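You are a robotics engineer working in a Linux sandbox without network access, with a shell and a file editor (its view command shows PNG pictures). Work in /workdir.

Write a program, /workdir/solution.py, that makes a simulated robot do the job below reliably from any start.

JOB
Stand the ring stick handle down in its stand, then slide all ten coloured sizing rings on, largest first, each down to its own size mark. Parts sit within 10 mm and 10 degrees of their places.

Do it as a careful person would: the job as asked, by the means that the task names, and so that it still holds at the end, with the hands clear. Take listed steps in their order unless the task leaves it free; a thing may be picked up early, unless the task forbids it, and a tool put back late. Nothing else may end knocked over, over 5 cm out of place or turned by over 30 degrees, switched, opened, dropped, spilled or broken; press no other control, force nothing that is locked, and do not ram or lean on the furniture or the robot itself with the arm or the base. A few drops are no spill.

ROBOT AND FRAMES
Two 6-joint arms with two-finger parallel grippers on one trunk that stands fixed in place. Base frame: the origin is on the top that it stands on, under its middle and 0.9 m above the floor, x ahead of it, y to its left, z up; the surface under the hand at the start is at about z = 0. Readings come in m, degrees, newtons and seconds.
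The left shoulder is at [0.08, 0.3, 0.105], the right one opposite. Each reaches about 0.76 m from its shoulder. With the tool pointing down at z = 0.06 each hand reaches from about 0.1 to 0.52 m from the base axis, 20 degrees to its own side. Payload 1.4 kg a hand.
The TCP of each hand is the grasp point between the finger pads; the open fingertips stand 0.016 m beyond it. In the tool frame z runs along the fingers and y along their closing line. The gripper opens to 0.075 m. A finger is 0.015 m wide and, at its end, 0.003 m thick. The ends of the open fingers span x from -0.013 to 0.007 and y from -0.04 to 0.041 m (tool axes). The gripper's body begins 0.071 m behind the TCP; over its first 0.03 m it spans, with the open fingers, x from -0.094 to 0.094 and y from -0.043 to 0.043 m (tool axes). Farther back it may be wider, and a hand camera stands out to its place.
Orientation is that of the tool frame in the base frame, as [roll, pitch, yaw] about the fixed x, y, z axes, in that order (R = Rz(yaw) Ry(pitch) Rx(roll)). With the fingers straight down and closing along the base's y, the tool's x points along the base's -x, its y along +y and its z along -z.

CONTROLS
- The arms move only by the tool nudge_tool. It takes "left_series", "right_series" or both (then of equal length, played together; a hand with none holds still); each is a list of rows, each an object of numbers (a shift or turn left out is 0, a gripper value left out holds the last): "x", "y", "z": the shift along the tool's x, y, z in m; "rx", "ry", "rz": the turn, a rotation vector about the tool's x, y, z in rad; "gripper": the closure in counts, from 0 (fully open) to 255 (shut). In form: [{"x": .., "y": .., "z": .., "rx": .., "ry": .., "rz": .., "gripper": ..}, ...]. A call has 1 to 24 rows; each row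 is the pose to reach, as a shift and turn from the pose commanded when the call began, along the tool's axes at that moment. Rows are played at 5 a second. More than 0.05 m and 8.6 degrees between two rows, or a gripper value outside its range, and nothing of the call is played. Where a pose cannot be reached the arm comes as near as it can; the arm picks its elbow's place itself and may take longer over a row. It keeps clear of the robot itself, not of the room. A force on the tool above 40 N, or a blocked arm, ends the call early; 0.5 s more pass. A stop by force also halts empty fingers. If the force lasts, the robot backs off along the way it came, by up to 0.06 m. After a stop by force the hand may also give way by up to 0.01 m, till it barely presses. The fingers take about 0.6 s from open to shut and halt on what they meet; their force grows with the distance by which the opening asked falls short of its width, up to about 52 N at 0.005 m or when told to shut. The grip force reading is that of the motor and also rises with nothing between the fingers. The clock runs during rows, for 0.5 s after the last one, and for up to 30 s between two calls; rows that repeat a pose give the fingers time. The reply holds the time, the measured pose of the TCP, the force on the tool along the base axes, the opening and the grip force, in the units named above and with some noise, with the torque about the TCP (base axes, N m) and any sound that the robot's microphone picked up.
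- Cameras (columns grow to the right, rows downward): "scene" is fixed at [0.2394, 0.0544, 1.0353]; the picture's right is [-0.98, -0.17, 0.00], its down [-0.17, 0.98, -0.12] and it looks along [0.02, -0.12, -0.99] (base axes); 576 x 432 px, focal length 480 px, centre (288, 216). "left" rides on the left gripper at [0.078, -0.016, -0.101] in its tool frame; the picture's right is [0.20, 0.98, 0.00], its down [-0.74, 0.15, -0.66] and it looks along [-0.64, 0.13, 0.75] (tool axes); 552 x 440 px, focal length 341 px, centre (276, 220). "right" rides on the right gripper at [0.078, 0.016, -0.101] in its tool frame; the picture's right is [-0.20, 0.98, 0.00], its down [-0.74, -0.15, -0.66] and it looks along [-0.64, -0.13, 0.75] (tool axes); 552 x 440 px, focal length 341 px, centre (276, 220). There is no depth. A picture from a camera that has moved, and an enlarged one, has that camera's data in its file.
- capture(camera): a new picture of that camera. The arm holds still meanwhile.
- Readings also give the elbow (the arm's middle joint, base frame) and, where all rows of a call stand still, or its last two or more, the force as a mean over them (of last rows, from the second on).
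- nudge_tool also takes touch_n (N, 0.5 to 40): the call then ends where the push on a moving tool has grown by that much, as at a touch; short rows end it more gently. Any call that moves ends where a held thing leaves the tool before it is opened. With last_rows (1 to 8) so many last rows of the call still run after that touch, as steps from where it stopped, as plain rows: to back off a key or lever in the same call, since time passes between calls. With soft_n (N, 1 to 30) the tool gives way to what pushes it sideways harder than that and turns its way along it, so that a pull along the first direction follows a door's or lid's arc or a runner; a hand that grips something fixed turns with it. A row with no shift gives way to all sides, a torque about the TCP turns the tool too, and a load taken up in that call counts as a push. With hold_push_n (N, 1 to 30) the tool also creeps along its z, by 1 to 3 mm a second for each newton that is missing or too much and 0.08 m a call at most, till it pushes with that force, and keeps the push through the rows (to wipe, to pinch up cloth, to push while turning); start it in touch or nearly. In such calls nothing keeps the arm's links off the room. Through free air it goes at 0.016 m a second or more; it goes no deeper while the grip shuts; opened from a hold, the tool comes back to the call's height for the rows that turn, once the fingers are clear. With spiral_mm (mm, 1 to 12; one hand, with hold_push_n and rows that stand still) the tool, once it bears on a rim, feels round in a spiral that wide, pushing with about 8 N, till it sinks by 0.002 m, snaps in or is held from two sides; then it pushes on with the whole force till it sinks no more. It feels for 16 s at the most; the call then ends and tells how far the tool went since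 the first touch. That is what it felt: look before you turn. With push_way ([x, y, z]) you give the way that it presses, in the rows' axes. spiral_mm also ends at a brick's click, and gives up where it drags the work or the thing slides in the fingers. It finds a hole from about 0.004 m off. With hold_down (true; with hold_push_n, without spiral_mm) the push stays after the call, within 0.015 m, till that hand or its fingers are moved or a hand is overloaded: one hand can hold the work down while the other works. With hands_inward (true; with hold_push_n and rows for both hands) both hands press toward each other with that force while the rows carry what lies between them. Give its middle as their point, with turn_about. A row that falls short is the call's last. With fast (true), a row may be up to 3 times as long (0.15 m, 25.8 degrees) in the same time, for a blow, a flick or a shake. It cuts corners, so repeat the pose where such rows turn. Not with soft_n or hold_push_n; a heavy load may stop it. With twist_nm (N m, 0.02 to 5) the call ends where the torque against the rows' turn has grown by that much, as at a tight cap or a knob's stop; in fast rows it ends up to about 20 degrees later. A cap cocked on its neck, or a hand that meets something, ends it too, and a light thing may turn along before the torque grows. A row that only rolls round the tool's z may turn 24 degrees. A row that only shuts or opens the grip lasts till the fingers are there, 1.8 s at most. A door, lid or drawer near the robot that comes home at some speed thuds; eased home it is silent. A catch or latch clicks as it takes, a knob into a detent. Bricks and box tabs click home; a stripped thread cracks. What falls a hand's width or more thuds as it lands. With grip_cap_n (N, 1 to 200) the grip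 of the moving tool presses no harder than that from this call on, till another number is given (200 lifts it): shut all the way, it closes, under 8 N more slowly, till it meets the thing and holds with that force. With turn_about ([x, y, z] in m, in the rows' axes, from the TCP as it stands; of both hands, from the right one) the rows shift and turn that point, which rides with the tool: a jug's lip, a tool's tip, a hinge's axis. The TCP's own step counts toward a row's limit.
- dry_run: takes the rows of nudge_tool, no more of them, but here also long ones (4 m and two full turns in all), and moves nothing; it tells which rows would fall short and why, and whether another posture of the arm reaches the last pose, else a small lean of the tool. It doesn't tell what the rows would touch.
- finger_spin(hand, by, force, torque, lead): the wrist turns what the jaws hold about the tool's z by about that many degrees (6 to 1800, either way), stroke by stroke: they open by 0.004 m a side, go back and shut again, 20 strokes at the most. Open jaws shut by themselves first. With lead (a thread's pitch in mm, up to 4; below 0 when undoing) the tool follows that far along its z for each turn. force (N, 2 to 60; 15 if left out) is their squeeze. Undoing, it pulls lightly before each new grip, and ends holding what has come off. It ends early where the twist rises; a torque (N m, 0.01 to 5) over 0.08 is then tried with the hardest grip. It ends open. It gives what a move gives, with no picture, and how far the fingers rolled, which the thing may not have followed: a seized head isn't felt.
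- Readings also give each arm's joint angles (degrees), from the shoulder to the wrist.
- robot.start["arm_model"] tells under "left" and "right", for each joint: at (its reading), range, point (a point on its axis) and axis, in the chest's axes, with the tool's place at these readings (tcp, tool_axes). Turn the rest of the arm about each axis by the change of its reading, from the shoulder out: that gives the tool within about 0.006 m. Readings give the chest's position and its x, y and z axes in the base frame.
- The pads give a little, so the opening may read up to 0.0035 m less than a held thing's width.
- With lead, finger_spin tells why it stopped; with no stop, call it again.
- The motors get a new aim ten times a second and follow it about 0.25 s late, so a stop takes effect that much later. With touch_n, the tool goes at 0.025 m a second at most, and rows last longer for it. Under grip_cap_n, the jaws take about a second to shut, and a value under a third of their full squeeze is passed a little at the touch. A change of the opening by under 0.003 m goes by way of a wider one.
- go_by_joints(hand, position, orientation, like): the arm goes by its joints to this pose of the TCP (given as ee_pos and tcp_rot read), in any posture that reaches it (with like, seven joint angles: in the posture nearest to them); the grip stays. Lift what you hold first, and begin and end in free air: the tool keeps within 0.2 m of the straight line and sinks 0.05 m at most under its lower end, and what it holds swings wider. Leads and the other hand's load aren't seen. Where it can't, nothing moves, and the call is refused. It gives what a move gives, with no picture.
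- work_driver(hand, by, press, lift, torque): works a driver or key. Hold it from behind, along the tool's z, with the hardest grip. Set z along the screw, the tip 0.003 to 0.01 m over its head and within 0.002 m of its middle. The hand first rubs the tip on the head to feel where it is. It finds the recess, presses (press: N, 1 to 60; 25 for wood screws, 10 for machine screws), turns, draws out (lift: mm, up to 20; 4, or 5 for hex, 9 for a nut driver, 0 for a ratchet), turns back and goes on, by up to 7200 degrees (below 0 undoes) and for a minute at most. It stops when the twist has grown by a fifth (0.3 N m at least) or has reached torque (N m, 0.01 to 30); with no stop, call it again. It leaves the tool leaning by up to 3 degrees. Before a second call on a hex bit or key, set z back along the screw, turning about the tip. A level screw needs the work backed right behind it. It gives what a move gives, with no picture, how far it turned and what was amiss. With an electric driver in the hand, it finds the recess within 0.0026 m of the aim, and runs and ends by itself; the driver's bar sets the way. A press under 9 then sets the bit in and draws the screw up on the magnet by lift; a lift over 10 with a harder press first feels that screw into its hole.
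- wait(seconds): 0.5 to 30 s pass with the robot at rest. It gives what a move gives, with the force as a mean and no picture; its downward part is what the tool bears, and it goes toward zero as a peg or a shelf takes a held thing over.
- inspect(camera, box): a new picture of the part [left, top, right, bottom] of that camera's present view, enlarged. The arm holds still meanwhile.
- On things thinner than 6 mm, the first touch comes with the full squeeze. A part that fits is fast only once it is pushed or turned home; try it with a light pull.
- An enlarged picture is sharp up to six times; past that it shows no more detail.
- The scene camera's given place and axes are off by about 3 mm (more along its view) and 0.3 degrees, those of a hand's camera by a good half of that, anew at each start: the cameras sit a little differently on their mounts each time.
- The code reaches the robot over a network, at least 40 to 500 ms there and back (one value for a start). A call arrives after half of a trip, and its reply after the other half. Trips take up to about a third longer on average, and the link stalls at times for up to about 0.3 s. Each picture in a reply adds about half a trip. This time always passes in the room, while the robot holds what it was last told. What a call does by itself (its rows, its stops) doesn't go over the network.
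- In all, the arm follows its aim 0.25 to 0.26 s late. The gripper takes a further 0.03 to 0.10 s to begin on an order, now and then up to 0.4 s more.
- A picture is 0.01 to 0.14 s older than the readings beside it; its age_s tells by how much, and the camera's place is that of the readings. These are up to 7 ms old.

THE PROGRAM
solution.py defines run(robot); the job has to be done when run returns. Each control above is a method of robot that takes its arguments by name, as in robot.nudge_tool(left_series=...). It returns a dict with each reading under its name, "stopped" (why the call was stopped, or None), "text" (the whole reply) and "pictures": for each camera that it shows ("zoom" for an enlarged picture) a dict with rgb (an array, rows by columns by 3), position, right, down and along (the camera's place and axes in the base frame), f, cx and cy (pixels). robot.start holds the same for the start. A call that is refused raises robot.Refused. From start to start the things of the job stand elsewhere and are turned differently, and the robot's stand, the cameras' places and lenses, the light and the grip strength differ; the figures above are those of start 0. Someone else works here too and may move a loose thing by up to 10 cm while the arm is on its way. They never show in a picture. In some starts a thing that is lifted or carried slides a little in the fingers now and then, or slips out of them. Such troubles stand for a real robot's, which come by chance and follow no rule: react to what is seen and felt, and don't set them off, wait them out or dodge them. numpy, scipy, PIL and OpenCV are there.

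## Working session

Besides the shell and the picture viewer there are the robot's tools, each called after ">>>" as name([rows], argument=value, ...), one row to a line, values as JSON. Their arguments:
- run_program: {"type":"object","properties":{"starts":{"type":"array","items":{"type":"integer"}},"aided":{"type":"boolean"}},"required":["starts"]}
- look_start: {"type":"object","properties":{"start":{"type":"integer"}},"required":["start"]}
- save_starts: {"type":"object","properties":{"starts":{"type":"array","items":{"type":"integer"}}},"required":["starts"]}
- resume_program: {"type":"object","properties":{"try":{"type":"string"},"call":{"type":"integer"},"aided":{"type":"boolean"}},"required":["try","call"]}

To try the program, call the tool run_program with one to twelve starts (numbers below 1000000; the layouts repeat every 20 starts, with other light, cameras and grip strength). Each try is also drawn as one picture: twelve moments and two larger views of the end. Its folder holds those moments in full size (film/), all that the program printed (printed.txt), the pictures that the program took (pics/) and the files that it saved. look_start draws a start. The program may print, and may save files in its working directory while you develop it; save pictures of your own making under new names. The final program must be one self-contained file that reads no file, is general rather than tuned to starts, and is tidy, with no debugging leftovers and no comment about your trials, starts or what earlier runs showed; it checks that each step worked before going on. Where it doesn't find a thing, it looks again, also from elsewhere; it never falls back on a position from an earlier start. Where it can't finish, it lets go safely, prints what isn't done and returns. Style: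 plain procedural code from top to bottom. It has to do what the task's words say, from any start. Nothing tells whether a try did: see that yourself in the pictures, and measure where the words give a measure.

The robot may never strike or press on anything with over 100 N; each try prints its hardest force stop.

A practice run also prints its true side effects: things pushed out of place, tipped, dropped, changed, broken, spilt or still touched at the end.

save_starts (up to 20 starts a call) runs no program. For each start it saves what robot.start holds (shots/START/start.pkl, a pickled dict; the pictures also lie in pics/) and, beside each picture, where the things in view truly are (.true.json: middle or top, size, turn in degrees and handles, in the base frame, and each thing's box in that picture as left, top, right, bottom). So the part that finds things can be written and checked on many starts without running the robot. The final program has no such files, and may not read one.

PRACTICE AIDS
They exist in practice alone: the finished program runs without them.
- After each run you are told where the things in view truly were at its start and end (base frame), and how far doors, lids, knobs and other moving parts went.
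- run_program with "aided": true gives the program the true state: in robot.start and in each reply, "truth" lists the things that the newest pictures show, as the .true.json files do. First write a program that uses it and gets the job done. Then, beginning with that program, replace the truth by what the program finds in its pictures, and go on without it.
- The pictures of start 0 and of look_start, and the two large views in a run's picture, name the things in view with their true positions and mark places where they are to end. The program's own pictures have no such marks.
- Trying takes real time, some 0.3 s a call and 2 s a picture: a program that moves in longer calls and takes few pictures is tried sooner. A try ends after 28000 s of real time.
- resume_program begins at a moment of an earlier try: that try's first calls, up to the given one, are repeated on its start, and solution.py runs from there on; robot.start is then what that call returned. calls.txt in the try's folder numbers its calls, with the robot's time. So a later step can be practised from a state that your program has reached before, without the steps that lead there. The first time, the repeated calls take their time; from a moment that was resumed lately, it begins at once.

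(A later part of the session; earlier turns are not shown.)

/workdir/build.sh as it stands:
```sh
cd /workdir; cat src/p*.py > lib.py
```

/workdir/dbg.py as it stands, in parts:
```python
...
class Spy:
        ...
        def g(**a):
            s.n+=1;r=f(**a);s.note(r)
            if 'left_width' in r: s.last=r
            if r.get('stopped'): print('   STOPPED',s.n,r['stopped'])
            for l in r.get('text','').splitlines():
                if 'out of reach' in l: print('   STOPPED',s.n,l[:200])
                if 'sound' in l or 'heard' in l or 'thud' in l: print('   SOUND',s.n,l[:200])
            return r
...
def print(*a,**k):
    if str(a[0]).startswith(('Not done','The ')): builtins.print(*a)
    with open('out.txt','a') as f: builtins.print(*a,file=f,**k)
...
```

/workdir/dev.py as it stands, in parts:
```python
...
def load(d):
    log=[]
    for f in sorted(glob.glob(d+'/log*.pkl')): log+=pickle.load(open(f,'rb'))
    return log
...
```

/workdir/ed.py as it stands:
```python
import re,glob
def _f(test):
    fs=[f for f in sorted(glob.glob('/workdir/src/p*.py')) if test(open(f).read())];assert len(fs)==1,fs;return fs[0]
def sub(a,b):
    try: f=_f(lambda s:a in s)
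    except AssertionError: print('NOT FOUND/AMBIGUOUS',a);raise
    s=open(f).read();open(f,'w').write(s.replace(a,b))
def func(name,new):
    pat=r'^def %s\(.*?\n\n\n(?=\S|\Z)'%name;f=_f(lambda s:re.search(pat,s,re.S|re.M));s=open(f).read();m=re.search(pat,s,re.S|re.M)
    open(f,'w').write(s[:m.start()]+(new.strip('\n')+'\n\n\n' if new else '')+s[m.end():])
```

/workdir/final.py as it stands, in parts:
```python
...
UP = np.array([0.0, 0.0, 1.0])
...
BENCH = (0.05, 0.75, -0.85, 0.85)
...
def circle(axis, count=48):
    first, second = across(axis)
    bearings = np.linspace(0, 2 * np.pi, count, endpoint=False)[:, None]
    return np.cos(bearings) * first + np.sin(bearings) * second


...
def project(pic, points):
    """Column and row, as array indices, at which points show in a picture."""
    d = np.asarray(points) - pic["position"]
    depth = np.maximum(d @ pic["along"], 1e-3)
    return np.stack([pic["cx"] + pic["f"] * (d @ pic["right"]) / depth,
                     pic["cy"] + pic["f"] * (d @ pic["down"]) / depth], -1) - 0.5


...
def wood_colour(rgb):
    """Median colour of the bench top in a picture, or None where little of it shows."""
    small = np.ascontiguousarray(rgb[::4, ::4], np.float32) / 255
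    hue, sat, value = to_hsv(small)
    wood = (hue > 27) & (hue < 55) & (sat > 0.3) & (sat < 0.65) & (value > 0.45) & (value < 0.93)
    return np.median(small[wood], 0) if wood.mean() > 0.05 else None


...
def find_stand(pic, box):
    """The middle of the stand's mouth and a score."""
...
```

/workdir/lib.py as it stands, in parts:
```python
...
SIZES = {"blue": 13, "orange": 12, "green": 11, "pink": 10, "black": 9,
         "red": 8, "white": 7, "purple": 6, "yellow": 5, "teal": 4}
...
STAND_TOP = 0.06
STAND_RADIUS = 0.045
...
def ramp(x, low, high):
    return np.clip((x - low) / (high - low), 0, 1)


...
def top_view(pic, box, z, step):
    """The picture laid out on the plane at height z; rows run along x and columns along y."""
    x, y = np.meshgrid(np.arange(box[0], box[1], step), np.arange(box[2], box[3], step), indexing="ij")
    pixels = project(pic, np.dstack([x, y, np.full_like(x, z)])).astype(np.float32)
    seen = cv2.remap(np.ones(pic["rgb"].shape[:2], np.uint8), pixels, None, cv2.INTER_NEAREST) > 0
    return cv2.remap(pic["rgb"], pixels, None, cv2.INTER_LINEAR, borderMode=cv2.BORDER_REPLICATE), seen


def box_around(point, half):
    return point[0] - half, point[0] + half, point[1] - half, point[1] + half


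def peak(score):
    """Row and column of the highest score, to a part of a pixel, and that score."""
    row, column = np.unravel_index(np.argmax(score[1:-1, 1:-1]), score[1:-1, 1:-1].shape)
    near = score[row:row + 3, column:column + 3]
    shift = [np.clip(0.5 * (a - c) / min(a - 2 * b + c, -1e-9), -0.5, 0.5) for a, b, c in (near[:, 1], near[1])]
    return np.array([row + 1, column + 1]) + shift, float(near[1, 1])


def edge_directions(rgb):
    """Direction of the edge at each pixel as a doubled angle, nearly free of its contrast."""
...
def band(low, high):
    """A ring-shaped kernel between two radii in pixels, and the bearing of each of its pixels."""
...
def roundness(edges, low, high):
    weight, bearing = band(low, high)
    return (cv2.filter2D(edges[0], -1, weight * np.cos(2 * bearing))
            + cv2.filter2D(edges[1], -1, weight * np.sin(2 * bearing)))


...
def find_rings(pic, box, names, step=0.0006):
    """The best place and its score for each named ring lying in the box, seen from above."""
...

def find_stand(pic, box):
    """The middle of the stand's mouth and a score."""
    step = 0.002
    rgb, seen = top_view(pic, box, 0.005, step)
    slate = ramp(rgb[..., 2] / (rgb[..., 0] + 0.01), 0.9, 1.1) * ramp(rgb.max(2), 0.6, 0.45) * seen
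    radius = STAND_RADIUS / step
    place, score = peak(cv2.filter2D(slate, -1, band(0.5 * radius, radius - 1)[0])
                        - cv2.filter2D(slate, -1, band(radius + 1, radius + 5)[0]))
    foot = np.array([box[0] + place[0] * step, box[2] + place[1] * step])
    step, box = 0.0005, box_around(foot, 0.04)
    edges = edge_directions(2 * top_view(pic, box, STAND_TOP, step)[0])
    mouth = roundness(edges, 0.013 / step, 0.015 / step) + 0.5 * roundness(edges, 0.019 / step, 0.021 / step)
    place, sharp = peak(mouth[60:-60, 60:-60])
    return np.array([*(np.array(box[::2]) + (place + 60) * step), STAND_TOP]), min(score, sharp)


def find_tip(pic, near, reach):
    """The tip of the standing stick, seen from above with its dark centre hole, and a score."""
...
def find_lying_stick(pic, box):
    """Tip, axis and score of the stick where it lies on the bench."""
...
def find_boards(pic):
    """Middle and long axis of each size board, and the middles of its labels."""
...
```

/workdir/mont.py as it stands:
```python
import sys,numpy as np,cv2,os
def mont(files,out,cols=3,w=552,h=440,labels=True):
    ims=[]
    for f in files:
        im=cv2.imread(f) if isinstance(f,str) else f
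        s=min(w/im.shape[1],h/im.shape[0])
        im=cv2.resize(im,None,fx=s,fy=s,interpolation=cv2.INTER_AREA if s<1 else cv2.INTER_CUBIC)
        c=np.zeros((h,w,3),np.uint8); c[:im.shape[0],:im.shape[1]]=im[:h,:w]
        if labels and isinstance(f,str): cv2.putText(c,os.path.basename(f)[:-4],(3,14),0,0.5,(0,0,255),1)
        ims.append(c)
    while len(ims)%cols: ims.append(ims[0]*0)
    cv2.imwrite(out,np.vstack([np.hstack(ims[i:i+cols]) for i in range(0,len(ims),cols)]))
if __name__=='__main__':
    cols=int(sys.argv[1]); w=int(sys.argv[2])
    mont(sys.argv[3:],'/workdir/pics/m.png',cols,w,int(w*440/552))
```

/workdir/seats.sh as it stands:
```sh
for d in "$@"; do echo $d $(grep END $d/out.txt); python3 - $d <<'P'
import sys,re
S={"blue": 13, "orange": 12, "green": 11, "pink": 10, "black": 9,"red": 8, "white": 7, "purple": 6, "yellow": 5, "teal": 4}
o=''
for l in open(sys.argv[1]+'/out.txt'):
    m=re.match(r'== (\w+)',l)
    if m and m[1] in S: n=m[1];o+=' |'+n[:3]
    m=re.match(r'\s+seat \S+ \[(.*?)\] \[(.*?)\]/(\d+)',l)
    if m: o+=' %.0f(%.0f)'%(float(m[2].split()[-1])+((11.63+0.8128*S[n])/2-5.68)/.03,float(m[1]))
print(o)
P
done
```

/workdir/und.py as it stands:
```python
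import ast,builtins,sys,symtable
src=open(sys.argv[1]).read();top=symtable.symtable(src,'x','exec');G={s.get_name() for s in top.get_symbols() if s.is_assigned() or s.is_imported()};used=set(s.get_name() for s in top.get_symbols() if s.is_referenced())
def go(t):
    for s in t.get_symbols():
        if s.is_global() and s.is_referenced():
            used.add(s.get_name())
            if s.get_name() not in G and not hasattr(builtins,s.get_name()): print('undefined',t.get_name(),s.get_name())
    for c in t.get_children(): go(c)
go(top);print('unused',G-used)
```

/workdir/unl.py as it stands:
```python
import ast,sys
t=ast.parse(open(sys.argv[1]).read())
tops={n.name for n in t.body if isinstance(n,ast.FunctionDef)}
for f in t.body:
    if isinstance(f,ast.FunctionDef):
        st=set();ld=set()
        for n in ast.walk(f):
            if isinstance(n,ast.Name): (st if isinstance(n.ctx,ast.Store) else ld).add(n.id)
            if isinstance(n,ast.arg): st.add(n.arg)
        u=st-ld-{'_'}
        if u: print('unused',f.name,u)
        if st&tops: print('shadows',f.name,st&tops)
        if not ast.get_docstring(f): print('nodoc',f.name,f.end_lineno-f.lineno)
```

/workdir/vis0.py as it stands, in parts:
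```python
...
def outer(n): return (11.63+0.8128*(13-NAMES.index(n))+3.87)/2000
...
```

```bash
cd /workdir; sh seats.sh runs/045_*; sh brief2.sh runs/045_*; grep -h twist runs/045_*/out.txt | tr -d '\n' | sed 's/np.float64//g; s/twist//g; s/[() ]//g' | head -c 1500; cat brief2.sh
```

```text
runs/045_start112 END [4, 3, 4, 4, 3, 4, 4, 4, 4, 6]
 |blu 4(4) 4(4) |ora 3(3) 3(3) |gre 4(2) 4(2) |pin 4(3) 4(3) |bla 4(3) 4(3) |red |red 4(6) 4(5) |whi 4(4) 4(4) |pur 4(4) 4(4) |yel 4(4) 4(4) |tea 8(8) 6(6) 6(6)
runs/045_start113 END [4, 4, 4, 4, 4, 4, 4, 4, 4, 5]
 |blu 4(4) 4(4) |ora 4(3) 4(4) |gre 4(2) 4(4) |pin 4(4) 4(4) |bla 4(4) 4(5) |red 4(3) 4(4) |whi 4(3) 4(4) |pur |pur 4(4) 4(4) |yel 4(4) 4(5) |tea 7(8) 6(6) 5(6)
runs/045_start114 END [3, 3, 4, 3, 4, 4, 4, 5, 4, 5]
 |blu 3(0) 3(1) |ora 3(1) 3(1) |gre |gre 4(1) 4(2) |pin 3(1) 3(1) |bla 4(1) 4(1) |red 4(1) 4(1) |whi 4(2) 4(2) |pur 5(2) 5(2) |yel 5(2) 4(3) |tea 6(3) 5(2)
runs/045_start115 END [4, 3, 4, 3, 3, 4, 4, 5, 4, 5]
 |blu 4(4) 4(4) |ora 3(3) 3(4) |gre 4(4) 4(4) |pin 3(4) 3(5) |bla 3(5) 3(5) |red 4(4) 4(5) |whi 4(4) 4(5) |pur 5(5) 5(5) |yel 5(6) 4(6) 4(6) |tea 7(7) 6(6) 5(6)
runs/045_start116 END [4, 4, 4, 5, 4, 5, 5, 5, 4, 5]
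 |blu 7(5) 7(6) |ora 5(5) 4(5) |gre 4(3) 4(3) |pin 7(6) 7(6) 7(6) |bla 6(5) 6(4) |red 6(5) 6(5) |whi 6(7) 5(5) |pur 5(5) 5(5) |yel 5(3) 4(3) |tea 5(6) 5(5)
runs/045_start117 END [3, 3, 3, 4, 4, 5, 5, 6, 4, 7]
 |blu 4(3) 4(4) |ora 3(2) 3(2) |gre 4(3) 3(3) |pin 4(4) 4(4) |bla 5(4) 5(4) |red 7(6) 7(6) 7(6) |whi 6(6) 6(6) 6(6) |pur 7(6) 6(5) |yel 5(4) 4(4) |tea 8(6) 7(6) 7(6)
runs/045_start112  
 stick@171r32 c0.78 D D D NOROUTE hhhh sink-14 sink-24 sink-37 sink-50 
 blue@217r45/0 H.78 sss on-10 low15 seat3.6 low1 seat3.6 
 orange@272r45/0 H.75 ss on-11 low16 seat3.2 low3 seat3.3 
 green@323r40/2 H.75 s on-11 low12 seat1.7 low1 seat2.1 
 pink@366r45/0 H.77 s on-12 low13 seat2.9 low3 seat3.4 
 black@412r45/8 H.64 ss on-8 low23 seat2.9 low1 seat2.9 
 red@461r45/23 H.78 MISS SURVEY 
 red@495l45/23 H.75 ss on-9 low14 seat5.6 low3 seat5.3 
 white@546r45/0 H.71 ss on-11 low18 seat3.8 low3 seat3.9 
 purple@591r45/0 H.77 sss on-12 low16 seat3.8 low2 seat3.5 
 yellow@648r45/0 H.75 sss on-11 low10 seat3.9 low3 seat3.7 
 teal@702r45/6 H.82 ssss on-11 low9 seat8.1 low6 seat6.1 low5 seat5.8 <END [4, 3, 4, 4, 3, 4, 4, 4, 4, 6]>
runs/045_start113  
 blue@213l45/0 H.77 s on-10 low12 seat3.6 low2 seat3.6 
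 orange@259l40/2 H.72 s on-10 low15 seat3.0 low3 seat4.0 
 green@306l45/0 H.75 sss on-9 low17 seat2.1 low0 seat3.8 
 pink@357l45/3 H.62 ss on-10 low18 seat3.6 low4 seat3.5 
 black@405l45/14 H.74 ss on-11 low19 seat3.6 low3 seat5.0 
 red@455l45/0 H.72 ss on-10 low17 seat3.4 low4 seat3.9 
 white@503l45/3 H.73 ss on-9 low18 seat2.8 low2 seat3.5 
 purple@552l45/15 H.55 <set down [0.26  0.03  0.004] 0.0> 
 purple@575l45/0 H.81 ss on-11 low18 seat4.3 low3 seat4.5 
 yellow@623l45/8 H.81 ss on-11 low17 seat4.5 low3 seat4.9 
 teal@673l45/0 H.84 sss on-11 low8 seat7.8 low5 seat6.0 low5 seat5.5 <END [4, 4, 4, 4, 4, 4, 4, 4, 4, 5]>
runs/045_start114  
 blue@220l45/25 H.78 sssss on-12 low17 seat0.4 low-2 seat0.8 
 orange@281l45/25 H.75 ss on-16 low19 seat1.2 low1 seat1.2 
 green@330l45/72 H.73 <set down [ 0.29  -0.06   0.004] 0.0> 
 green@352l45/25 H.73 sss on-10 low17 seat1.4 low0 seat1.5 
 pink@404l45/33 H.68 ssss on-13 low19 seat0.6 low-1 seat0.9 
 black@462l45/25 H.74 ssss on-13 low19 seat1.2 low0 seat0.9 
 red@524l45/25 H.73 sss on-14 low21 seat1.4 low1 seat1.3 
 white@578l45/25 H.67 sss on-13 low20 seat2.1 low0 seat2.4 
 purple@640l45/25 H.81 ss on-10 low11 seat1.9 low1 seat1.5 
 yellow@686l45/20 H.75 sss on-10 low14 seat2.5 low5 seat2.6 
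 teal@747l45/25 H.8 sss on-10 low7 seat2.8 low5 seat2.2 <END [3, 3, 4, 3, 4, 4, 4, 5, 4, 5]>
runs/045_start115  
 stick@167l32 c0.74 hhh sink-5 hhhhh sink-16 sink-23 sink-38 sink-48 
 blue@244l45/1 H.74 ss on-10 low14 seat3.7 low1 seat3.9 
 orange@292l45/0 H.74 ss on-10 low14 seat3.2 low3 seat3.8 
 green@339l40/2 H.73 ss on-10 low15 seat4.2 low3 seat3.9 
 pink@388l45/0 H.71 ss on-6 low16 seat4.0 low4 seat4.6 
 black@439l45/12 H.76 ss on-11 low18 seat4.6 low5 seat4.8 
 red@490l45/0 H.72 ss on-9 low17 seat4.2 low4 seat4.7 
 white@541l45/2 H.71 ss on-12 low19 seat3.9 low3 seat4.7 
 purple@588l45/0 H.75 sss on-10 low13 seat4.8 low5 seat4.7 
 yellow@640l45/3 H.73 sss on-10 low11 seat5.6 low5 seat6.1 low6 seat5.6 
 teal@699l45/0 H.79 ssss on-11 low8 seat7.1 low6 seat6.0 low5 seat5.8 <END [4, 3, 4, 3, 3, 4, 4, 5, 4, 5]>
runs/045_start116  SURVEY 
 stick@250l32 c0.77 hhhhh sink-15 sink-23 sink-30 sink-35 
 blue@312l45/15 H.73 sss on-15 low18 seat5.3 low1 seat5.5 
 orange@367l45/15 H.65 sss on-10 low17 seat4.9 low7 seat4.7 
 green@426l45/17 H.74 ss on-9 low12 seat2.9 low2 seat3.0 
 pink@474l45/15 H.68 sss on-14 low11 seat5.8 low6 seat6.3 low5 seat5.8 
 black@539l45/15 H.75 s on-9 low15 seat4.7 low3 seat4.4 
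 red@586l45/15 H.79 ss on-14 low22 seat5.2 low5 seat5.4 
 white@643l45/15 H.72 sss on-12 low14 seat6.8 low4 seat5.3  
 purple@800l45/27 H.78 sss on-14 low16 seat4.8 low4 seat4.7 
 yellow@856l45/15 H.68 ss on-17 low11 seat3.1 low2 seat3.0 
 teal@912l45/23 H.82 sss on-18 low10 seat5.6 low4 seat5.3 <END [4, 4, 4, 5, 4, 5, 5, 5, 4, 5]>
runs/045_start117  
 blue@229l45/0 H.77 ss on-12 low9 seat3.4 low0 seat4.2 
 orange@280l45/0 H.7 sss on-10 low16 seat2.0 low1 seat2.4 
 green@333l45/0 H.75 ss on-9 low16 seat3.0 low2 seat3.3 
 pink@380l40/2 H.73 ss on-8 low14 seat3.9 low4 seat3.9 
 black@430l40/2 H.76 sss on-10 low13 seat4.1 low3 seat4.0 
 red@480l45/8 H.79 sss on-11 low11 seat6.1 low6 seat6.3 low5 seat5.8 
 white@545l45/8 H.67 ss on-9 low20 seat5.5 low5 seat6.2 low6 seat5.8 
 purple@602l45/8 H.79 ssss on-9 low10 seat6.1 low5 seat4.8 
 yellow@663l45/0 H.76 sss on-9 low13 seat3.9 low3 seat4.3 
 teal@718l45/0 H.82 sss on-9 low8 seat6.3 low5 seat6.2 low5 seat6.1 <END [3, 3, 3, 4, 4, 5, 5, 6, 4, 7]>
[0.134,0.156][0.113,0.133][0.123,0.148][0.136,0.157][0.136,0.167][0.138,0.091][0.128,0.154][0.109,0.131][0.135,0.146][0.096,0.103][0.097,0.103][0.099,0.115][0.098,0.096][0.099,0.08][0.102,0.118][0.107,0.086][0.108,0.078][0.114,0.093][0.102,0.074][0.154,0.137][0.122,0.11][0.122,0.11][0.17,0.111][0.148,0.097][0.148,0.086][0.171,0.102][0.136,0.113][0.134,0.112][0.09,0.065][0.085,0.065][0.153,0.12][0.076,0.057][0.125,0.09][0.125,0.122][0.125,0.141][0.127,0.125][0.117,0.071][0.128,0.105][0.088,0.063][0.152,0.149][0.085,0.053][0.085,0.053][0.167,0.138][0.167,0.138][0.149,0.109][0.177,0.116][0.146,0.076][0.102,0.078][0.102,0.079][0.119,0.096][0.138,0.091][0.143,0.116][0.085,0.064][0.121,0.089][0.121,0.101][0.159,0.117][0.121,0.099][0.162,0.12][0.162,0.159][0.123,0.1][0.169,0.16][0.169,0.16][0.125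,0.077][0.126,0.077][0.178,0.161][0.114,0.091][0.072,0.049][0.072,0.049]# only what is out of the ordinary
sh brief.sh "$@" | grep -vE '^ [a-z]+@[0-9]+[lr]4[05]/[0-9]+ H\.(6|7|8)[0-9]* s{1,5} on-[0-9]+ low[0-9]+ seat[0-9.]+ $' | grep -vE '^ stick@[0-9]+[lr][0-9]+ c0\.[6-8][0-9]* h+ sink-[12][0-9] sink-[0-9]+ sink-[0-9]+ sink-[45][0-9] $' | sed 's/SURVEY SURVEY//' | cut -c1-260
```

```bash
cd /workdir && cat > yaw.py <<'E'
import sys,pickle
S={"blue": 13, "orange": 12, "green": 11, "pink": 10, "black": 9,"red": 8, "white": 7, "purple": 6, "yellow": 5, "teal": 4}
for d in sys.argv[1:]:
    print(d);last=None
    for e in pickle.load(open(d+'/log.pkl','rb')):
        if e['tag']=='seat':
            n=e['name'];T=e['truth'];r=T[n+' sizing ring'];s=T['ring stick'];h=(r['centre'][2]-.302)*1e3+((11.63+0.8128*S[n])/2-5.68)/.03
            if n!=last: print('\n ',n[:3],end='');s0=s['yaw']
            print('  h%.1f rel%4.0f st%+4.0f'%(h,(r['yaw']-s['yaw'])%360%15,(s['yaw']-s0+180)%360-180),end='');last=n
    print()
E
python3 yaw.py runs/045_start11[2367]
```

```text
runs/045_start112

  blu  h3.6 rel   7 st  +0  h3.6 rel   8 st +13
  ora  h3.1 rel   8 st  +0  h3.1 rel   8 st +13
  gre  h3.5 rel   8 st  +0  h3.5 rel   8 st +15
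  pin  h4.0 rel   7 st  +0  h4.0 rel   8 st +14
  bla  h4.4 rel   7 st  +0  h4.4 rel   8 st +14
  red  h3.9 rel   8 st  +0  h3.9 rel   7 st -13
  whi  h4.3 rel   8 st  +0  h4.3 rel   8 st +15
  pur  h3.8 rel   8 st  +0  h3.8 rel   8 st +14
  yel  h4.2 rel   8 st  +0  h4.2 rel   8 st  +4
  tea  h7.7 rel   0 st  +0  h5.7 rel  10 st  +4  h5.7 rel  10 st +13
runs/045_start113

  blu  h3.6 rel   7 st  +0  h3.6 rel   8 st  +8
  ora  h4.1 rel   8 st  +0  h4.1 rel   7 st -13
  gre  h3.5 rel   7 st  +0  h3.5 rel   7 st  -2
  pin  h4.0 rel   7 st  +0  h4.0 rel   8 st +14
  bla  h4.4 rel   8 st  +0  h4.4 rel   6 st -12
  red  h3.9 rel   7 st  +0  h3.9 rel   7 st -14
  whi  h4.3 rel   7 st  +0  h4.3 rel   6 st -13
  pur  h3.8 rel   8 st  +0  h3.8 rel   7 st -13
  yel  h4.2 rel   8 st  +0  h4.2 rel   7 st -14
  tea  h6.7 rel  11 st  +0  h5.7 rel   5 st  -8  h4.7 rel   5 st -18
runs/045_start116

  blu  h6.6 rel   2 st  +0  h6.6 rel   1 st -12
  ora  h5.1 rel  11 st  +0  h4.1 rel   6 st  -7
  gre  h3.5 rel   8 st  +0  h3.5 rel   7 st  -9
  pin  h7.0 rel   1 st  +0  h7.0 rel   1 st -13  h7.0 rel   2 st -16
  bla  h6.4 rel   2 st  +0  h6.4 rel   2 st -14
  red  h5.9 rel   1 st  +0  h5.9 rel   2 st -15
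  whi  h6.3 rel  13 st  +0  h5.3 rel   6 st  -5
  pur  h4.8 rel   8 st  +0  h4.8 rel   7 st  -5
  yel  h5.2 rel   7 st  +0  h4.2 rel   6 st  -8
  tea  h4.7 rel   7 st  +0  h4.7 rel   6 st -13
runs/045_start117

  blu  h3.6 rel   7 st  +0  h3.6 rel   7 st  -7
  ora  h3.1 rel   7 st  +0  h3.1 rel   8 st -13
  gre  h3.5 rel   7 st  +0  h2.5 rel   7 st -13
  pin  h4.0 rel   8 st  +0  h4.0 rel   7 st -14
  bla  h5.4 rel   4 st  +0  h5.4 rel   5 st  -4
  red  h6.9 rel   2 st  +0  h6.9 rel   1 st -15  h6.9 rel   0 st -18
  whi  h6.3 rel   0 st  +0  h6.3 rel  14 st -13  h6.3 rel  12 st -19
  pur  h6.8 rel  11 st  +0  h5.8 rel   6 st  -3
  yel  h5.2 rel   7 st  +0  h4.2 rel   7 st -13
  tea  h7.7 rel   2 st  +0  h6.7 rel   1 st  -9  h6.7 rel  14 st -11
```

```bash
cd /workdir && cp -r src src_045_twist && rm -r src && cp -r src_041 src && python3 tidy1.py && sh build.sh && grep -v '# DEBUG' lib.py > final.py && cmp final.py final_042.py && cp final.py solution.py && cp -r src src_042; grep -n -A12 '== red' runs/045_start112/out.txt | grep -v tap | cut -c1-220 | head -30; echo; grep -E 'survey|^ring|edge|sink|== stick' runs/045_start116/out.txt | cut -c1-260; grep -B2 -A3 DRY runs/045_start112/out.txt | cut -c1-330 | head -12
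```

```text
169:== red 461 right 45 23 [ 60. -46. 154.  53. 135.  83.] 45 [0. 0. 0.]
170-   hover 0 0.78 [ 0.3 -0.4 -1.5] 2.0 paint 0.95
171-      line_up [1.6]
172-   touch [-4.6 -8.5 -6.5]
173-   width -0.0202
174-   anchor [0.05 0.   0.   0.   0.07 0.01] [-0.01 -0.09 -0.22  0.02  0.07  0.03]
175-tip 0.88 [0.011 0.003 0.   ]
176-ring red 0.85 [  1.956 -12.113   0.   ]
177-survey 495 2 {'red': 0.83, 'white': 0.93, 'purple': 0.81, 'yellow': 0.89, 'teal': 0.86, 'stand': 0.25, 'stick': 0.25}
178:== red 495 left 45 23 [73. 39. 81. 13. 90.  0.] 47 [0. 0. 0.]
179-   hover 0 0.75 [ 0.4 -0.4  0.1] 1.0 paint 0.92
180-      line_up [0.6]
181-   touch [ 0.   0.7 -1.7]
182-   width -0.0007
183-   anchor [ 0.02  0.   -0.   -0.   -0.01  0.  ] [ 0.01 -0.09 -0.09  0.07 -0.1  -0.01]
184-   held 0.69 [1.2 0.5 1.5] 1.0 paint 0.91
185-   sight 515 [0.69 0.8  0.88 0.71] [-2.  -0.1 11.4] true [-2. -1. 11.]/2 tip [ 3.2  0.3 -0.9] discord -1.4
189-      line_up [2.7 2.1 1.6 0.6]
190-   held 0.68 [-0.3 -0.1  0.4] 0.7 paint 0.92

survey 25 2 {'blue': 0.85, 'orange': 0.84, 'green': 0.62, 'pink': 0.9, 'black': 0.59, 'red': 0.77, 'white': 0.95, 'purple': 0.81, 'yellow': 0.9, 'teal': 0.83, 'stand': 0.28, 'stick': 0.9}
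survey 164 2 {'blue': 0.84, 'orange': 0.84, 'green': 0.61, 'pink': 0.9, 'black': 0.57, 'red': 0.76, 'white': 0.95, 'purple': 0.8, 'yellow': 0.9, 'teal': 0.82, 'stand': 0.27, 'stick': 0.9}
survey 248 2 {'blue': 0.84, 'orange': 0.84, 'green': 0.61, 'pink': 0.9, 'black': 0.57, 'red': 0.76, 'white': 0.95, 'purple': 0.8, 'yellow': 0.9, 'teal': 0.82, 'stand': 0.83, 'stick': 0.9}
== stick 250 left 32 [ 40.  56.  48.  50. 110.  36.] True
   sink 0.017 [  1.094  -0.065 -15.073]
   sink 0.026 [  1.876   0.11  -23.266]
   sink 0.04 [  4.125   1.18  -30.246]
   sink 0.058 [  9.645   2.598 -35.242]
ring blue 0.85 [0.006 0.007 0.   ]
ring orange 0.84 [ 0.023 -0.01   0.   ]
ring green 0.59 [0.032 0.072 0.   ]
ring pink 0.91 [ 0.028 -0.019  0.   ]
ring black 0.66 [-0.092 -0.015  0.   ]
ring red 0.76 [ 0.034 -0.047  0.   ]
ring white 0.95 [0.061 0.033 0.   ]
ring purple 0.28 [0.133 0.176 0.   ]
survey 716 2 {'purple': 0.29, 'yellow': 0.9, 'teal': 0.82, 'stand': 0.25, 'stick': 0.25}
survey 800 2 {'purple': 0.45, 'yellow': 0.9, 'teal': 0.82, 'stand': 0.25, 'stick': 0.25}
ring yellow 0.91 [-0.011  0.025  0.   ]
ring teal 0.83 [-0.043 -0.014  0.   ]
      line_up [0.7]
   anchor [ 0.03  0.02 -0.03 -0.02 -0.    0.09] [ 0.04 -0.07 -0.13 -0.08 -0.13  0.08]
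   DRY 185 [[-12.0, -50.0, 133.0, 75.0, 58.0, -14.0]] left hand would fall short: row 23, 24 (row 23: the arm would meet the robot's body; short by 0.01 m and 3.0 degrees; no clear posture reaches the las
   DRY 186 [[-49.0, -42.0, 112.0, 75.0, 73.0, -6.0], [-12.0, -50.0, 133.0, 75.0, 58.0, -14.0]] left hand would fall short: row 23, 24 (row 23: the arm would meet the robot's body; short by 0.008 m and 3.0 degrees; no clear posture reaches the la
   DRY 187 [[-67.0, -28.0, 106.0, 77.0, 76.0, -3.0], [-42.0, -36.0, 119.0, 77.0, 66.0, -8.0], [-12.0, -50.0, 133.0, 75.0, 58.0, -14.0]] left hand would fall short: row 23, 24 (row 23: the arm would meet the robot's body; short by 0.01 m and 3.0 degrees; no clear posture reaches the las
   no route left [-85. -24.  94.  74.  87.   1.] [-11.878 -49.756 132.808  74.942  58.47  -13.716]
   handle 188 [0.76 0.76] [ 1.1 -0.1 -2.8] 0.7 [-3.8 -0.5  0. ] [0.088, 0.379] 0.084
   handle 190 [0.78 0.75] [-0.1 -0.   2.2] 0.4 [-3.  -0.2  0. ] [0.074, 0.366] 0.076
```

```bash
cd /workdir && ls runs/045_start116/ | grep above; python3 -c "
import cv2,numpy as np,glob
f=sorted(glob.glob('runs/045_start116/k*above.png'));a=[cv2.imread(x) for x in f]
cv2.imwrite('pics/m.png',np.hstack([cv2.resize(x,None,fx=1/3,fy=1/3,interpolation=cv2.INTER_AREA) for x in a]))"
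```

```text
k000_above.png
k103_above.png
```

View /workdir/pics/m.png

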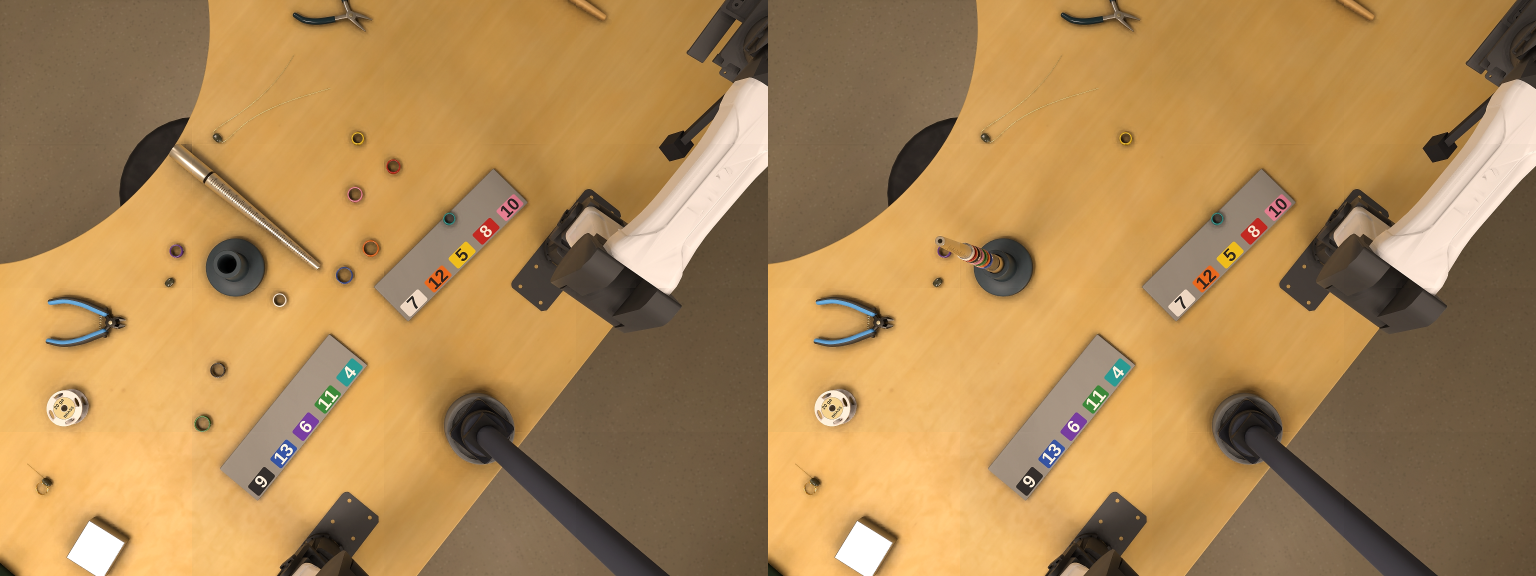

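```bash
cd /workdir && cat off.py | head -30; ls shots | wc -l; ls runs/*/k000_above.png | wc -l; df -h /workdir | tail -1; cat > st1.py <<'E'
import glob,pickle,cv2,numpy as np
from final import *
seen=set()
for f in sorted(glob.glob('runs/*/log.pkl'))[::-1]:
    d=f[:-8];s=d.split('start')[1]
    if s in seen: continue
    try: L=pickle.load(open(f,'rb'))
    except Exception: continue
    E=[e for e in L if e['tag']=='above' and e['tip'] is None and 'ring stick stand' in e['truth']]
    if not E: continue
    e=E[0];im=cv2.imread(d+'/'+e['pic']['file'])
    if im is None: continue
    seen.add(s);pic=dict(e['pic'],rgb=np.float32(im[...,::-1])/255)
    c=np.array(e['truth']['ring stick stand']['centre']);px=project(pic,c*[1,1,0]+.01*UP+.035*circle(UP)).astype(int)
    try: col=np.median(pic['rgb'][px[:,1],px[:,0]],0)
    except IndexError: col=np.ones(3)
    w=wood_colour(im[...,::-1]);p,sc=find_stand(pic,BENCH)
    print(s,'stand b/r %.2f g/r %.2f max %.2f wood b/r %.2f g/r %.2f  rel %.2f score %.2f err %.0f'%(col[2]/col[0],col[1]/col[0],col.max(),w[2]/w[0],w[1]/w[0],col[2]/col[0]/(w[2]/w[0]),sc,np.linalg.norm((p-c)[:2])*1e3))
E
OMP_NUM_THREADS=1 python3 st1.py | sort -k4 -n > st1.txt; wc -l st1.txt; head -12 st1.txt; tail -5 st1.txt
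```

```text
from lib import *
import json,glob,pickle,time
np.set_printoptions(precision=3,suppress=True,linewidth=200)
def layout(i):
    T={}
    for f in glob.glob(f'shots/{i}/pics/*.true.json')+glob.glob(f'shots/{i}/*.true.json'):
        d=json.load(open(f));d=d if isinstance(d,list) else d.get('things',d)
        for t in d: T[t['name']]=t
    return T
def C(t): return np.array(t.get('centre',t.get('middle')))
def fake(i):
    T=layout(i)
    job=SimpleNamespace(arms=[make_arm('left',1),make_arm('right',-1)],stand=None,tip=None,chance=np.random.default_rng(0),T=T)
    for a in job.arms: a.reading=PARKED.copy()
    job.stand=C(T['ring stick stand'])+.03*UP if 'ring stick stand' in T else None
    job.rings={n:C(T[n+' sizing ring']) for n in SIZES if n+' sizing ring' in T}
    return job
import mont
def entries(d,*tags):
    for e in pickle.load(open(d+'/log.pkl','rb')):
        if e['tag'] in tags:
            if e['pic']: e['pic']['rgb']=cv2.imread(d+'/'+e['pic']['file'])[...,::-1].astype(np.float32)/255
            e['dir']=d;yield e
def canvas(pic): return np.uint8(np.clip(pic['rgb'][...,::-1]*255,0,255)).copy()
def dots(im,px,c=(0,255,0),r=1):
    for p in np.reshape(px,(-1,2)): cv2.circle(im,tuple(np.int32(np.clip(p,-3000,3000)*16).tolist()),r*16,c,-1,cv2.LINE_AA,4)
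def labelled(pat='runs/*'):
    for f in sorted(glob.glob(pat+'/lab.pk')):
        for e in pickle.load(open(f,'rb')):
            for k in('own','side'): e[k]['rgb']=cv2.imread(e['d']+'/'+e[k]['file'])[...,::-1].astype(np.float32)/255
20
52
/dev/vda        252G   11G   71G  13% /
47 st1.txt
116 stand b/r 0.98 g/r 1.01 max 0.28 wood b/r 0.42 g/r 0.75  rel 2.34 score 0.27 err 1
74 stand b/r 1.03 g/r 1.03 max 0.30 wood b/r 0.44 g/r 0.76  rel 2.34 score 0.44 err 1
82 stand b/r 1.03 g/r 1.04 max 0.40 wood b/r 0.45 g/r 0.79  rel 2.29 score 0.55 err 3
52 stand b/r 1.04 g/r 1.05 max 0.45 wood b/r 0.62 g/r 0.85  rel 1.67 score 0.42 err 1
63 stand b/r 1.04 g/r 1.03 max 0.32 wood b/r 0.44 g/r 0.76  rel 2.38 score 0.55 err 2
81 stand b/r 1.04 g/r 1.04 max 0.34 wood b/r 0.44 g/r 0.79  rel 2.34 score 0.60 err 0
113 stand b/r 1.07 g/r 1.07 max 0.35 wood b/r 0.60 g/r 0.87  rel 1.79 score 0.56 err 1
80 stand b/r 1.10 g/r 1.04 max 0.35 wood b/r 0.47 g/r 0.79  rel 2.37 score 0.93 err 2
75 stand b/r 1.12 g/r 1.08 max 0.31 wood b/r 0.46 g/r 0.79  rel 2.43 score 0.89 err 1
48 stand b/r 1.13 g/r 1.07 max 0.37 wood b/r 0.48 g/r 0.81  rel 2.34 score 0.96 err 3
76 stand b/r 1.13 g/r 1.11 max 0.31 wood b/r 0.47 g/r 0.82  rel 2.43 score 0.87 err 0
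78 stand b/r 1.15 g/r 1.12 max 0.34 wood b/r 0.49 g/r 0.83  rel 2.34 score 0.97 err 1
94 stand b/r 1.34 g/r 1.18 max 0.34 wood b/r 0.55 g/r 0.87  rel 2.44 score 0.99 err 2
61 stand b/r 1.41 g/r 1.22 max 0.41 wood b/r 0.61 g/r 0.92  rel 2.29 score 0.94 err 1
88 stand b/r 1.41 g/r 1.23 max 0.40 wood b/r 0.59 g/r 0.90  rel 2.38 score 0.95 err 2
77 stand b/r 1.44 g/r 1.21 max 0.39 wood b/r 0.60 g/r 0.89  rel 2.38 score 0.98 err 2
60 stand b/r 1.47 g/r 1.25 max 0.42 wood b/r 0.59 g/r 0.90  rel 2.48 score 0.97 err 2Traceback (most recent call last):
  File "/workdir/st1.py", line 9, in <module>
    E=[e for e in L if e['tag']=='above' and e['tip'] is None and 'ring stick stand' in e['truth']]
                       ~^^^^^^^
TypeError: tuple indices must be integers or slices, not str
```

```bash
cd /workdir && cat > e2.py <<'E'
from ed import *
func('find_stand','''
def find_stand(pic, box):
    """The middle of the stand's mouth and a score. The stand is slate blue, or plain grey in warm light."""
    step, fine = 0.002, 0.0005
    rgb, seen = top_view(pic, box, 0.005, step)
    radius, fits = STAND_RADIUS / step, []
    for blueness in (0.9, 0.75, 0.6):
        slate = ramp(rgb[..., 2] / (rgb[..., 0] + 0.01), blueness, blueness + 0.2) * ramp(rgb.max(2), 0.6, 0.45) * seen
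        place, score = peak(cv2.filter2D(slate, -1, band(0.5 * radius, radius - 1)[0])
                            - cv2.filter2D(slate, -1, band(radius + 1, radius + 5)[0]))
        near = box_around(np.array(box[::2]) + place * step, 0.04)
        edges = edge_directions(2 * top_view(pic, near, STAND_TOP, fine)[0])
        mouth = roundness(edges, 0.013 / fine, 0.015 / fine) + 0.5 * roundness(edges, 0.019 / fine, 0.021 / fine)
        place, sharp = peak(mouth[60:-60, 60:-60])
        fits.append((np.array([*(np.array(near[::2]) + (place + 60) * fine), STAND_TOP]), min(score, sharp)))
    return max(fits, key=itemgetter(1))
''')
E
python3 e2.py; cat > fin.sh <<'E'
cd /workdir; sh build.sh; grep -v '# DEBUG' lib.py > final.py; python3 und.py final.py; python3 unl.py final.py | grep -v nodoc; awk 'length>120{print FNR": "$0}' final.py
E
sh fin.sh; cat > st2.py <<'E'
import glob,pickle,cv2,numpy as np,sys
from final import *
seen=set();cast=float(sys.argv[1])
for f in sorted(glob.glob('runs/*/log.pkl'))[::-1]:
    d=f[:-8];s=d.split('start')[1]
    if s in seen: continue
    try: L=pickle.load(open(f,'rb'));E=[e for e in L if e['tag']=='above' and e['tip'] is None and 'ring stick stand' in e['truth']]
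    except Exception: continue
    if not E: continue
    e=E[0];im=cv2.imread(d+'/'+e['pic']['file'])
    if im is None: continue
    seen.add(s);pic=dict(e['pic'],rgb=np.float32(im[...,::-1])/255);T=e['truth']
    c=np.array(T['ring stick stand']['centre']);px=project(pic,c*[1,1,0]+.01*UP+.035*circle(UP)).astype(int)
    col=np.median(pic['rgb'][px[:,1],px[:,0]],0)
    if cast: g=cast/(col[2]/col[0]);pic['rgb']=np.clip(pic['rgb']*np.float32([1,g**.55,g]),0,1)
    p,sc=find_stand(pic,BENCH);out='%s stand %.2f/%.0f'%(s,sc,np.linalg.norm((p-c)[:2])*1e3)
    tip,ax,sc=find_lying_stick(pic,BENCH);out+=' stick %.2f/%.0f boards %d'%(sc,np.linalg.norm((tip+.145*ax-T['ring stick']['centre'])[:2])*1e3,len(find_boards(pic)))
    for n,(p,sc) in find_rings(pic,BENCH,list(SIZES)).items():
        er=np.linalg.norm((p-T[n+' sizing ring']['centre'])[:2])*1e3 if n+' sizing ring' in T else -1
        if sc<0.45 or not 0<=er<8: out+=' %s %.2f/%.0f'%(n,sc,er)
    print(out,flush=True)
E
(OMP_NUM_THREADS=1 python3 st2.py 0.92 > c1.txt 2>&1 &  OMP_NUM_THREADS=1 python3 st2.py 1.55 > c2.txt 2>&1; wait); paste -d'|' c1.txt c2.txt | sed 's/stand //g; s/stick //g; s/boards //g'
```

```text
unused {'run'}
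117 1.00/3 0.98/3 0|117 0.76/3 0.51/3 1
116 1.00/1 0.89/2 1|116 0.79/1 0.41/2 1
115 1.00/2 0.81/2 0|115 0.95/2 0.61/2 1
114 1.00/2 0.93/1 1|114 0.83/2 0.70/1 2
113 0.94/1 0.84/2 1 black 0.36/1|113 0.55/1 0.33/2 1
112 1.00/2 0.97/2 0|112 0.90/2 0.61/2 2
99 1.00/2 0.99/2 0|99 0.64/2 0.40/2 2 yellow 0.33/3
95 0.99/1 0.80/1 0 black 0.41/1|95 0.84/2 0.51/1 1
94 0.99/2 0.42/2 0 white 0.42/3|94 0.93/2 0.49/1 2
90 1.00/1 0.90/1 0|90 0.92/1 0.67/1 2
89 1.00/2 0.79/2 2 white 0.40/2|89 0.87/2 0.40/2 2
88 1.00/2 0.65/4 1 teal 0.24/2 white 0.24/2|88 0.83/2 0.41/4 2
87 1.00/0 0.90/2 0 black 0.38/2|87 0.79/0 0.80/2 1 black 0.35/1
83 1.00/2 0.94/3 0|83 0.91/2 0.52/3 2 yellow 0.38/4 pink 0.27/5
82 0.97/3 0.99/1 0|82 0.36/528 0.37/1 1 yellow 0.16/6
81 1.00/0 0.98/1 1|81 0.68/0 0.45/2 1 yellow 0.31/3
80 1.00/2 0.95/4 0|80 0.70/2 0.45/4 1
104 1.00/2 0.92/2 0|104 0.89/2 0.41/2 1
84 1.00/1 0.96/1 0|84 0.84/1 0.40/1 2
79 1.00/1 0.95/2 1 green 0.44/1|79 0.83/1 0.00/246 1
78 1.00/1 0.97/1 0 blue 0.40/1 black 0.33/2|78 0.74/1 0.19/1 1
77 1.00/2 0.51/3 2 yellow 0.30/2 white 0.06/269|77 0.92/2 0.35/2 2
76 1.00/0 0.86/1 0|76 0.94/0 0.35/1 2
75 1.00/1 0.95/2 0|75 0.92/1 0.45/1 2
74 0.99/1 0.82/1 0|74 0.86/1 0.07/360 2 pink 0.41/0
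73 0.99/2 0.55/1 0 green 0.37/1 yellow 0.33/2 black 0.40/3 white 0.38/1|73 0.85/2 0.35/1 1
67 1.00/0 0.91/2 0 black 0.38/2|67 0.79/0 0.38/2 1 black 0.37/1
65 1.00/1 0.65/2 0 white 0.28/1|65 0.91/1 0.63/2 2 pink 0.43/3
63 1.00/2 0.92/1 0|63 0.76/2 0.52/2 2 pink 0.42/2
66 1.00/0 0.97/1 0 white 0.38/2|66 0.86/0 0.69/1 1
64 1.00/1 0.98/1 0|64 0.78/1 0.41/2 2 yellow 0.45/1
61 1.00/1 0.92/2 0|61 0.83/1 0.34/2 1 yellow 0.04/3
51 0.97/4 0.85/2 0|51 0.70/4 0.00/255 1 pink 0.38/3
48 1.00/3 0.98/6 0|48 0.68/3 0.09/306 2
71 0.99/2 0.74/1 1|71 0.82/2 0.00/246 1 pink 0.38/3
62 1.00/1 0.91/2 0 yellow 0.28/3|62 0.68/1 0.54/3 1 yellow 0.10/3
60 1.00/2 0.47/4 0 yellow 0.37/4 white 0.18/2|60 0.92/2 0.00/724 2
53 1.00/4 0.72/3 0 purple 0.42/4 blue 0.42/4 green 0.36/4|53 0.86/4 0.06/797 1
52 0.80/1 0.99/1 1 black 0.40/1|52 0.18/399 0.23/1 1 orange 0.43/2 yellow 0.32/2 black 0.44/1
50 1.00/3 0.66/4 0 purple 0.35/4 blue 0.32/3|50 0.92/3 0.41/4 1
49 1.00/4 0.95/5 2|49 0.78/4 0.67/5 1 yellow 0.29/5
54 1.00/1 0.96/1 0|54 0.91/1 0.71/1 2
42 1.00/1 0.97/2 0|42 0.11/375 0.60/2 1 black 0.68/618 yellow 0.25/2
7 1.00/2 0.87/1 1 black 0.37/2|7 0.79/2 0.49/2 2 black 0.42/2
34 1.00/1 0.82/1 0 green 0.45/0|34 0.93/1 0.47/2 2 pink 0.42/1
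3 1.00/1 0.98/3 0|3 0.85/1 0.65/3 2 yellow 0.44/3 pink 0.19/4
22 0.99/1 0.90/3 0 yellow 0.40/3|22 0.79/1 0.74/3 1 yellow 0.55/747
```

```bash
cd /workdir && cat > ab.py <<'E'
import glob,pickle,cv2,numpy as np,sys
from final import *
def aboves(part=0,parts=1):
    seen=[]
    for f in sorted(glob.glob('runs/*/log.pkl'))[::-1]:
        d=f[:-8];s=d.split('start')[1]
        if s in seen: continue
        try: L=pickle.load(open(f,'rb'));E=[e for e in L if e['tag']=='above' and e['tip'] is None and 'ring stick stand' in e['truth']]
        except Exception: continue
        if not E or not glob.glob(d+'/'+E[0]['pic']['file']): continue
        seen.append(s)
        if len(seen)%parts!=part: continue
        e=E[0];yield s,dict(e['pic'],rgb=np.float32(cv2.imread(d+'/'+e['pic']['file'])[...,::-1])/255),e['truth']
E
cat > st3.py <<'E'
from ab import *
for s,pic,T in aboves(int(sys.argv[1]),2):
    B=find_boards(pic);c=np.array(T['ring stick stand']['centre']);px=project(pic,c*[1,1,0]+.01*UP+.035*circle(UP)).astype(int);col=np.median(pic['rgb'][px[:,1],px[:,0]],0)
    o='%.2f %s'%(col[2]/col[0],s)
    for b in B:
        px=project(pic,b.middle+np.outer(np.linspace(-.12,.12,50),b.axis)+.015*np.cross(UP,b.axis)).astype(int).clip(0,[2303,1727]);g=np.median(pic['rgb'][px[:,1],px[:,0]],0);o+=' [%.2f %.2f %.2f]'%(g[0],g[1]/g[0],g[2]/g[0])
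    print(o,'%.2f %.2f'%(find_stand(pic,BENCH)[1],find_lying_stick(pic,BENCH)[2]))
E
(for i in 0 1; do OMP_NUM_THREADS=1 python3 st3.py $i & done; wait) | sort -n | awk 'NR<=8||NR>=38||NF<10'
```

```text
0.98 116 [0.65 0.90 0.79] [0.58 0.90 0.78] 1.00 0.90
1.03 74 [0.62 0.90 0.82] [0.57 0.89 0.81] 1.00 0.84
1.03 82 [0.75 0.93 0.83] [0.67 0.93 0.83] 0.95 0.99
1.04 52 [1.00 0.92 0.82] [0.89 0.91 0.80] 0.75 1.00
1.04 63 [0.63 0.91 0.82] [0.60 0.90 0.82] 1.00 0.94
1.04 81 [0.66 0.92 0.84] [0.58 0.93 0.84] 1.00 0.99
1.07 113 [0.78 0.94 0.84] [0.69 0.94 0.84] 0.94 0.86
1.10 80 [0.65 0.93 0.89] [0.58 0.93 0.89] 1.00 0.96
1.28 66 [0.61 1.00 0.97] [0.56 1.00 0.97] 0.98 0.98
1.28 87 [0.65 1.01 0.98] [0.58 1.01 0.98] 0.98 0.99
1.31 73 [0.62 1.02 1.01] [0.56 1.02 1.01] 0.97 0.68
1.31 89 [0.60 1.01 1.01] [0.51 1.02 1.02] 0.99 0.80
1.34 65 [0.68 1.03 1.02] [0.60 1.03 1.01] 0.99 0.91
1.34 94 [0.63 1.01 1.01] [0.58 1.01 1.01] 0.99 0.85
1.41 61 [0.64 1.08 1.12] [0.58 1.07 1.10] 0.94 0.76
1.41 88 [0.62 1.06 1.09] [0.56 1.06 1.08] 0.95 0.70
1.44 77 [0.60 1.05 1.09] [0.54 1.03 1.07] 0.98 0.81
1.47 60 [0.61 1.08 1.14] [0.58 1.06 1.12] 0.97 0.77
```

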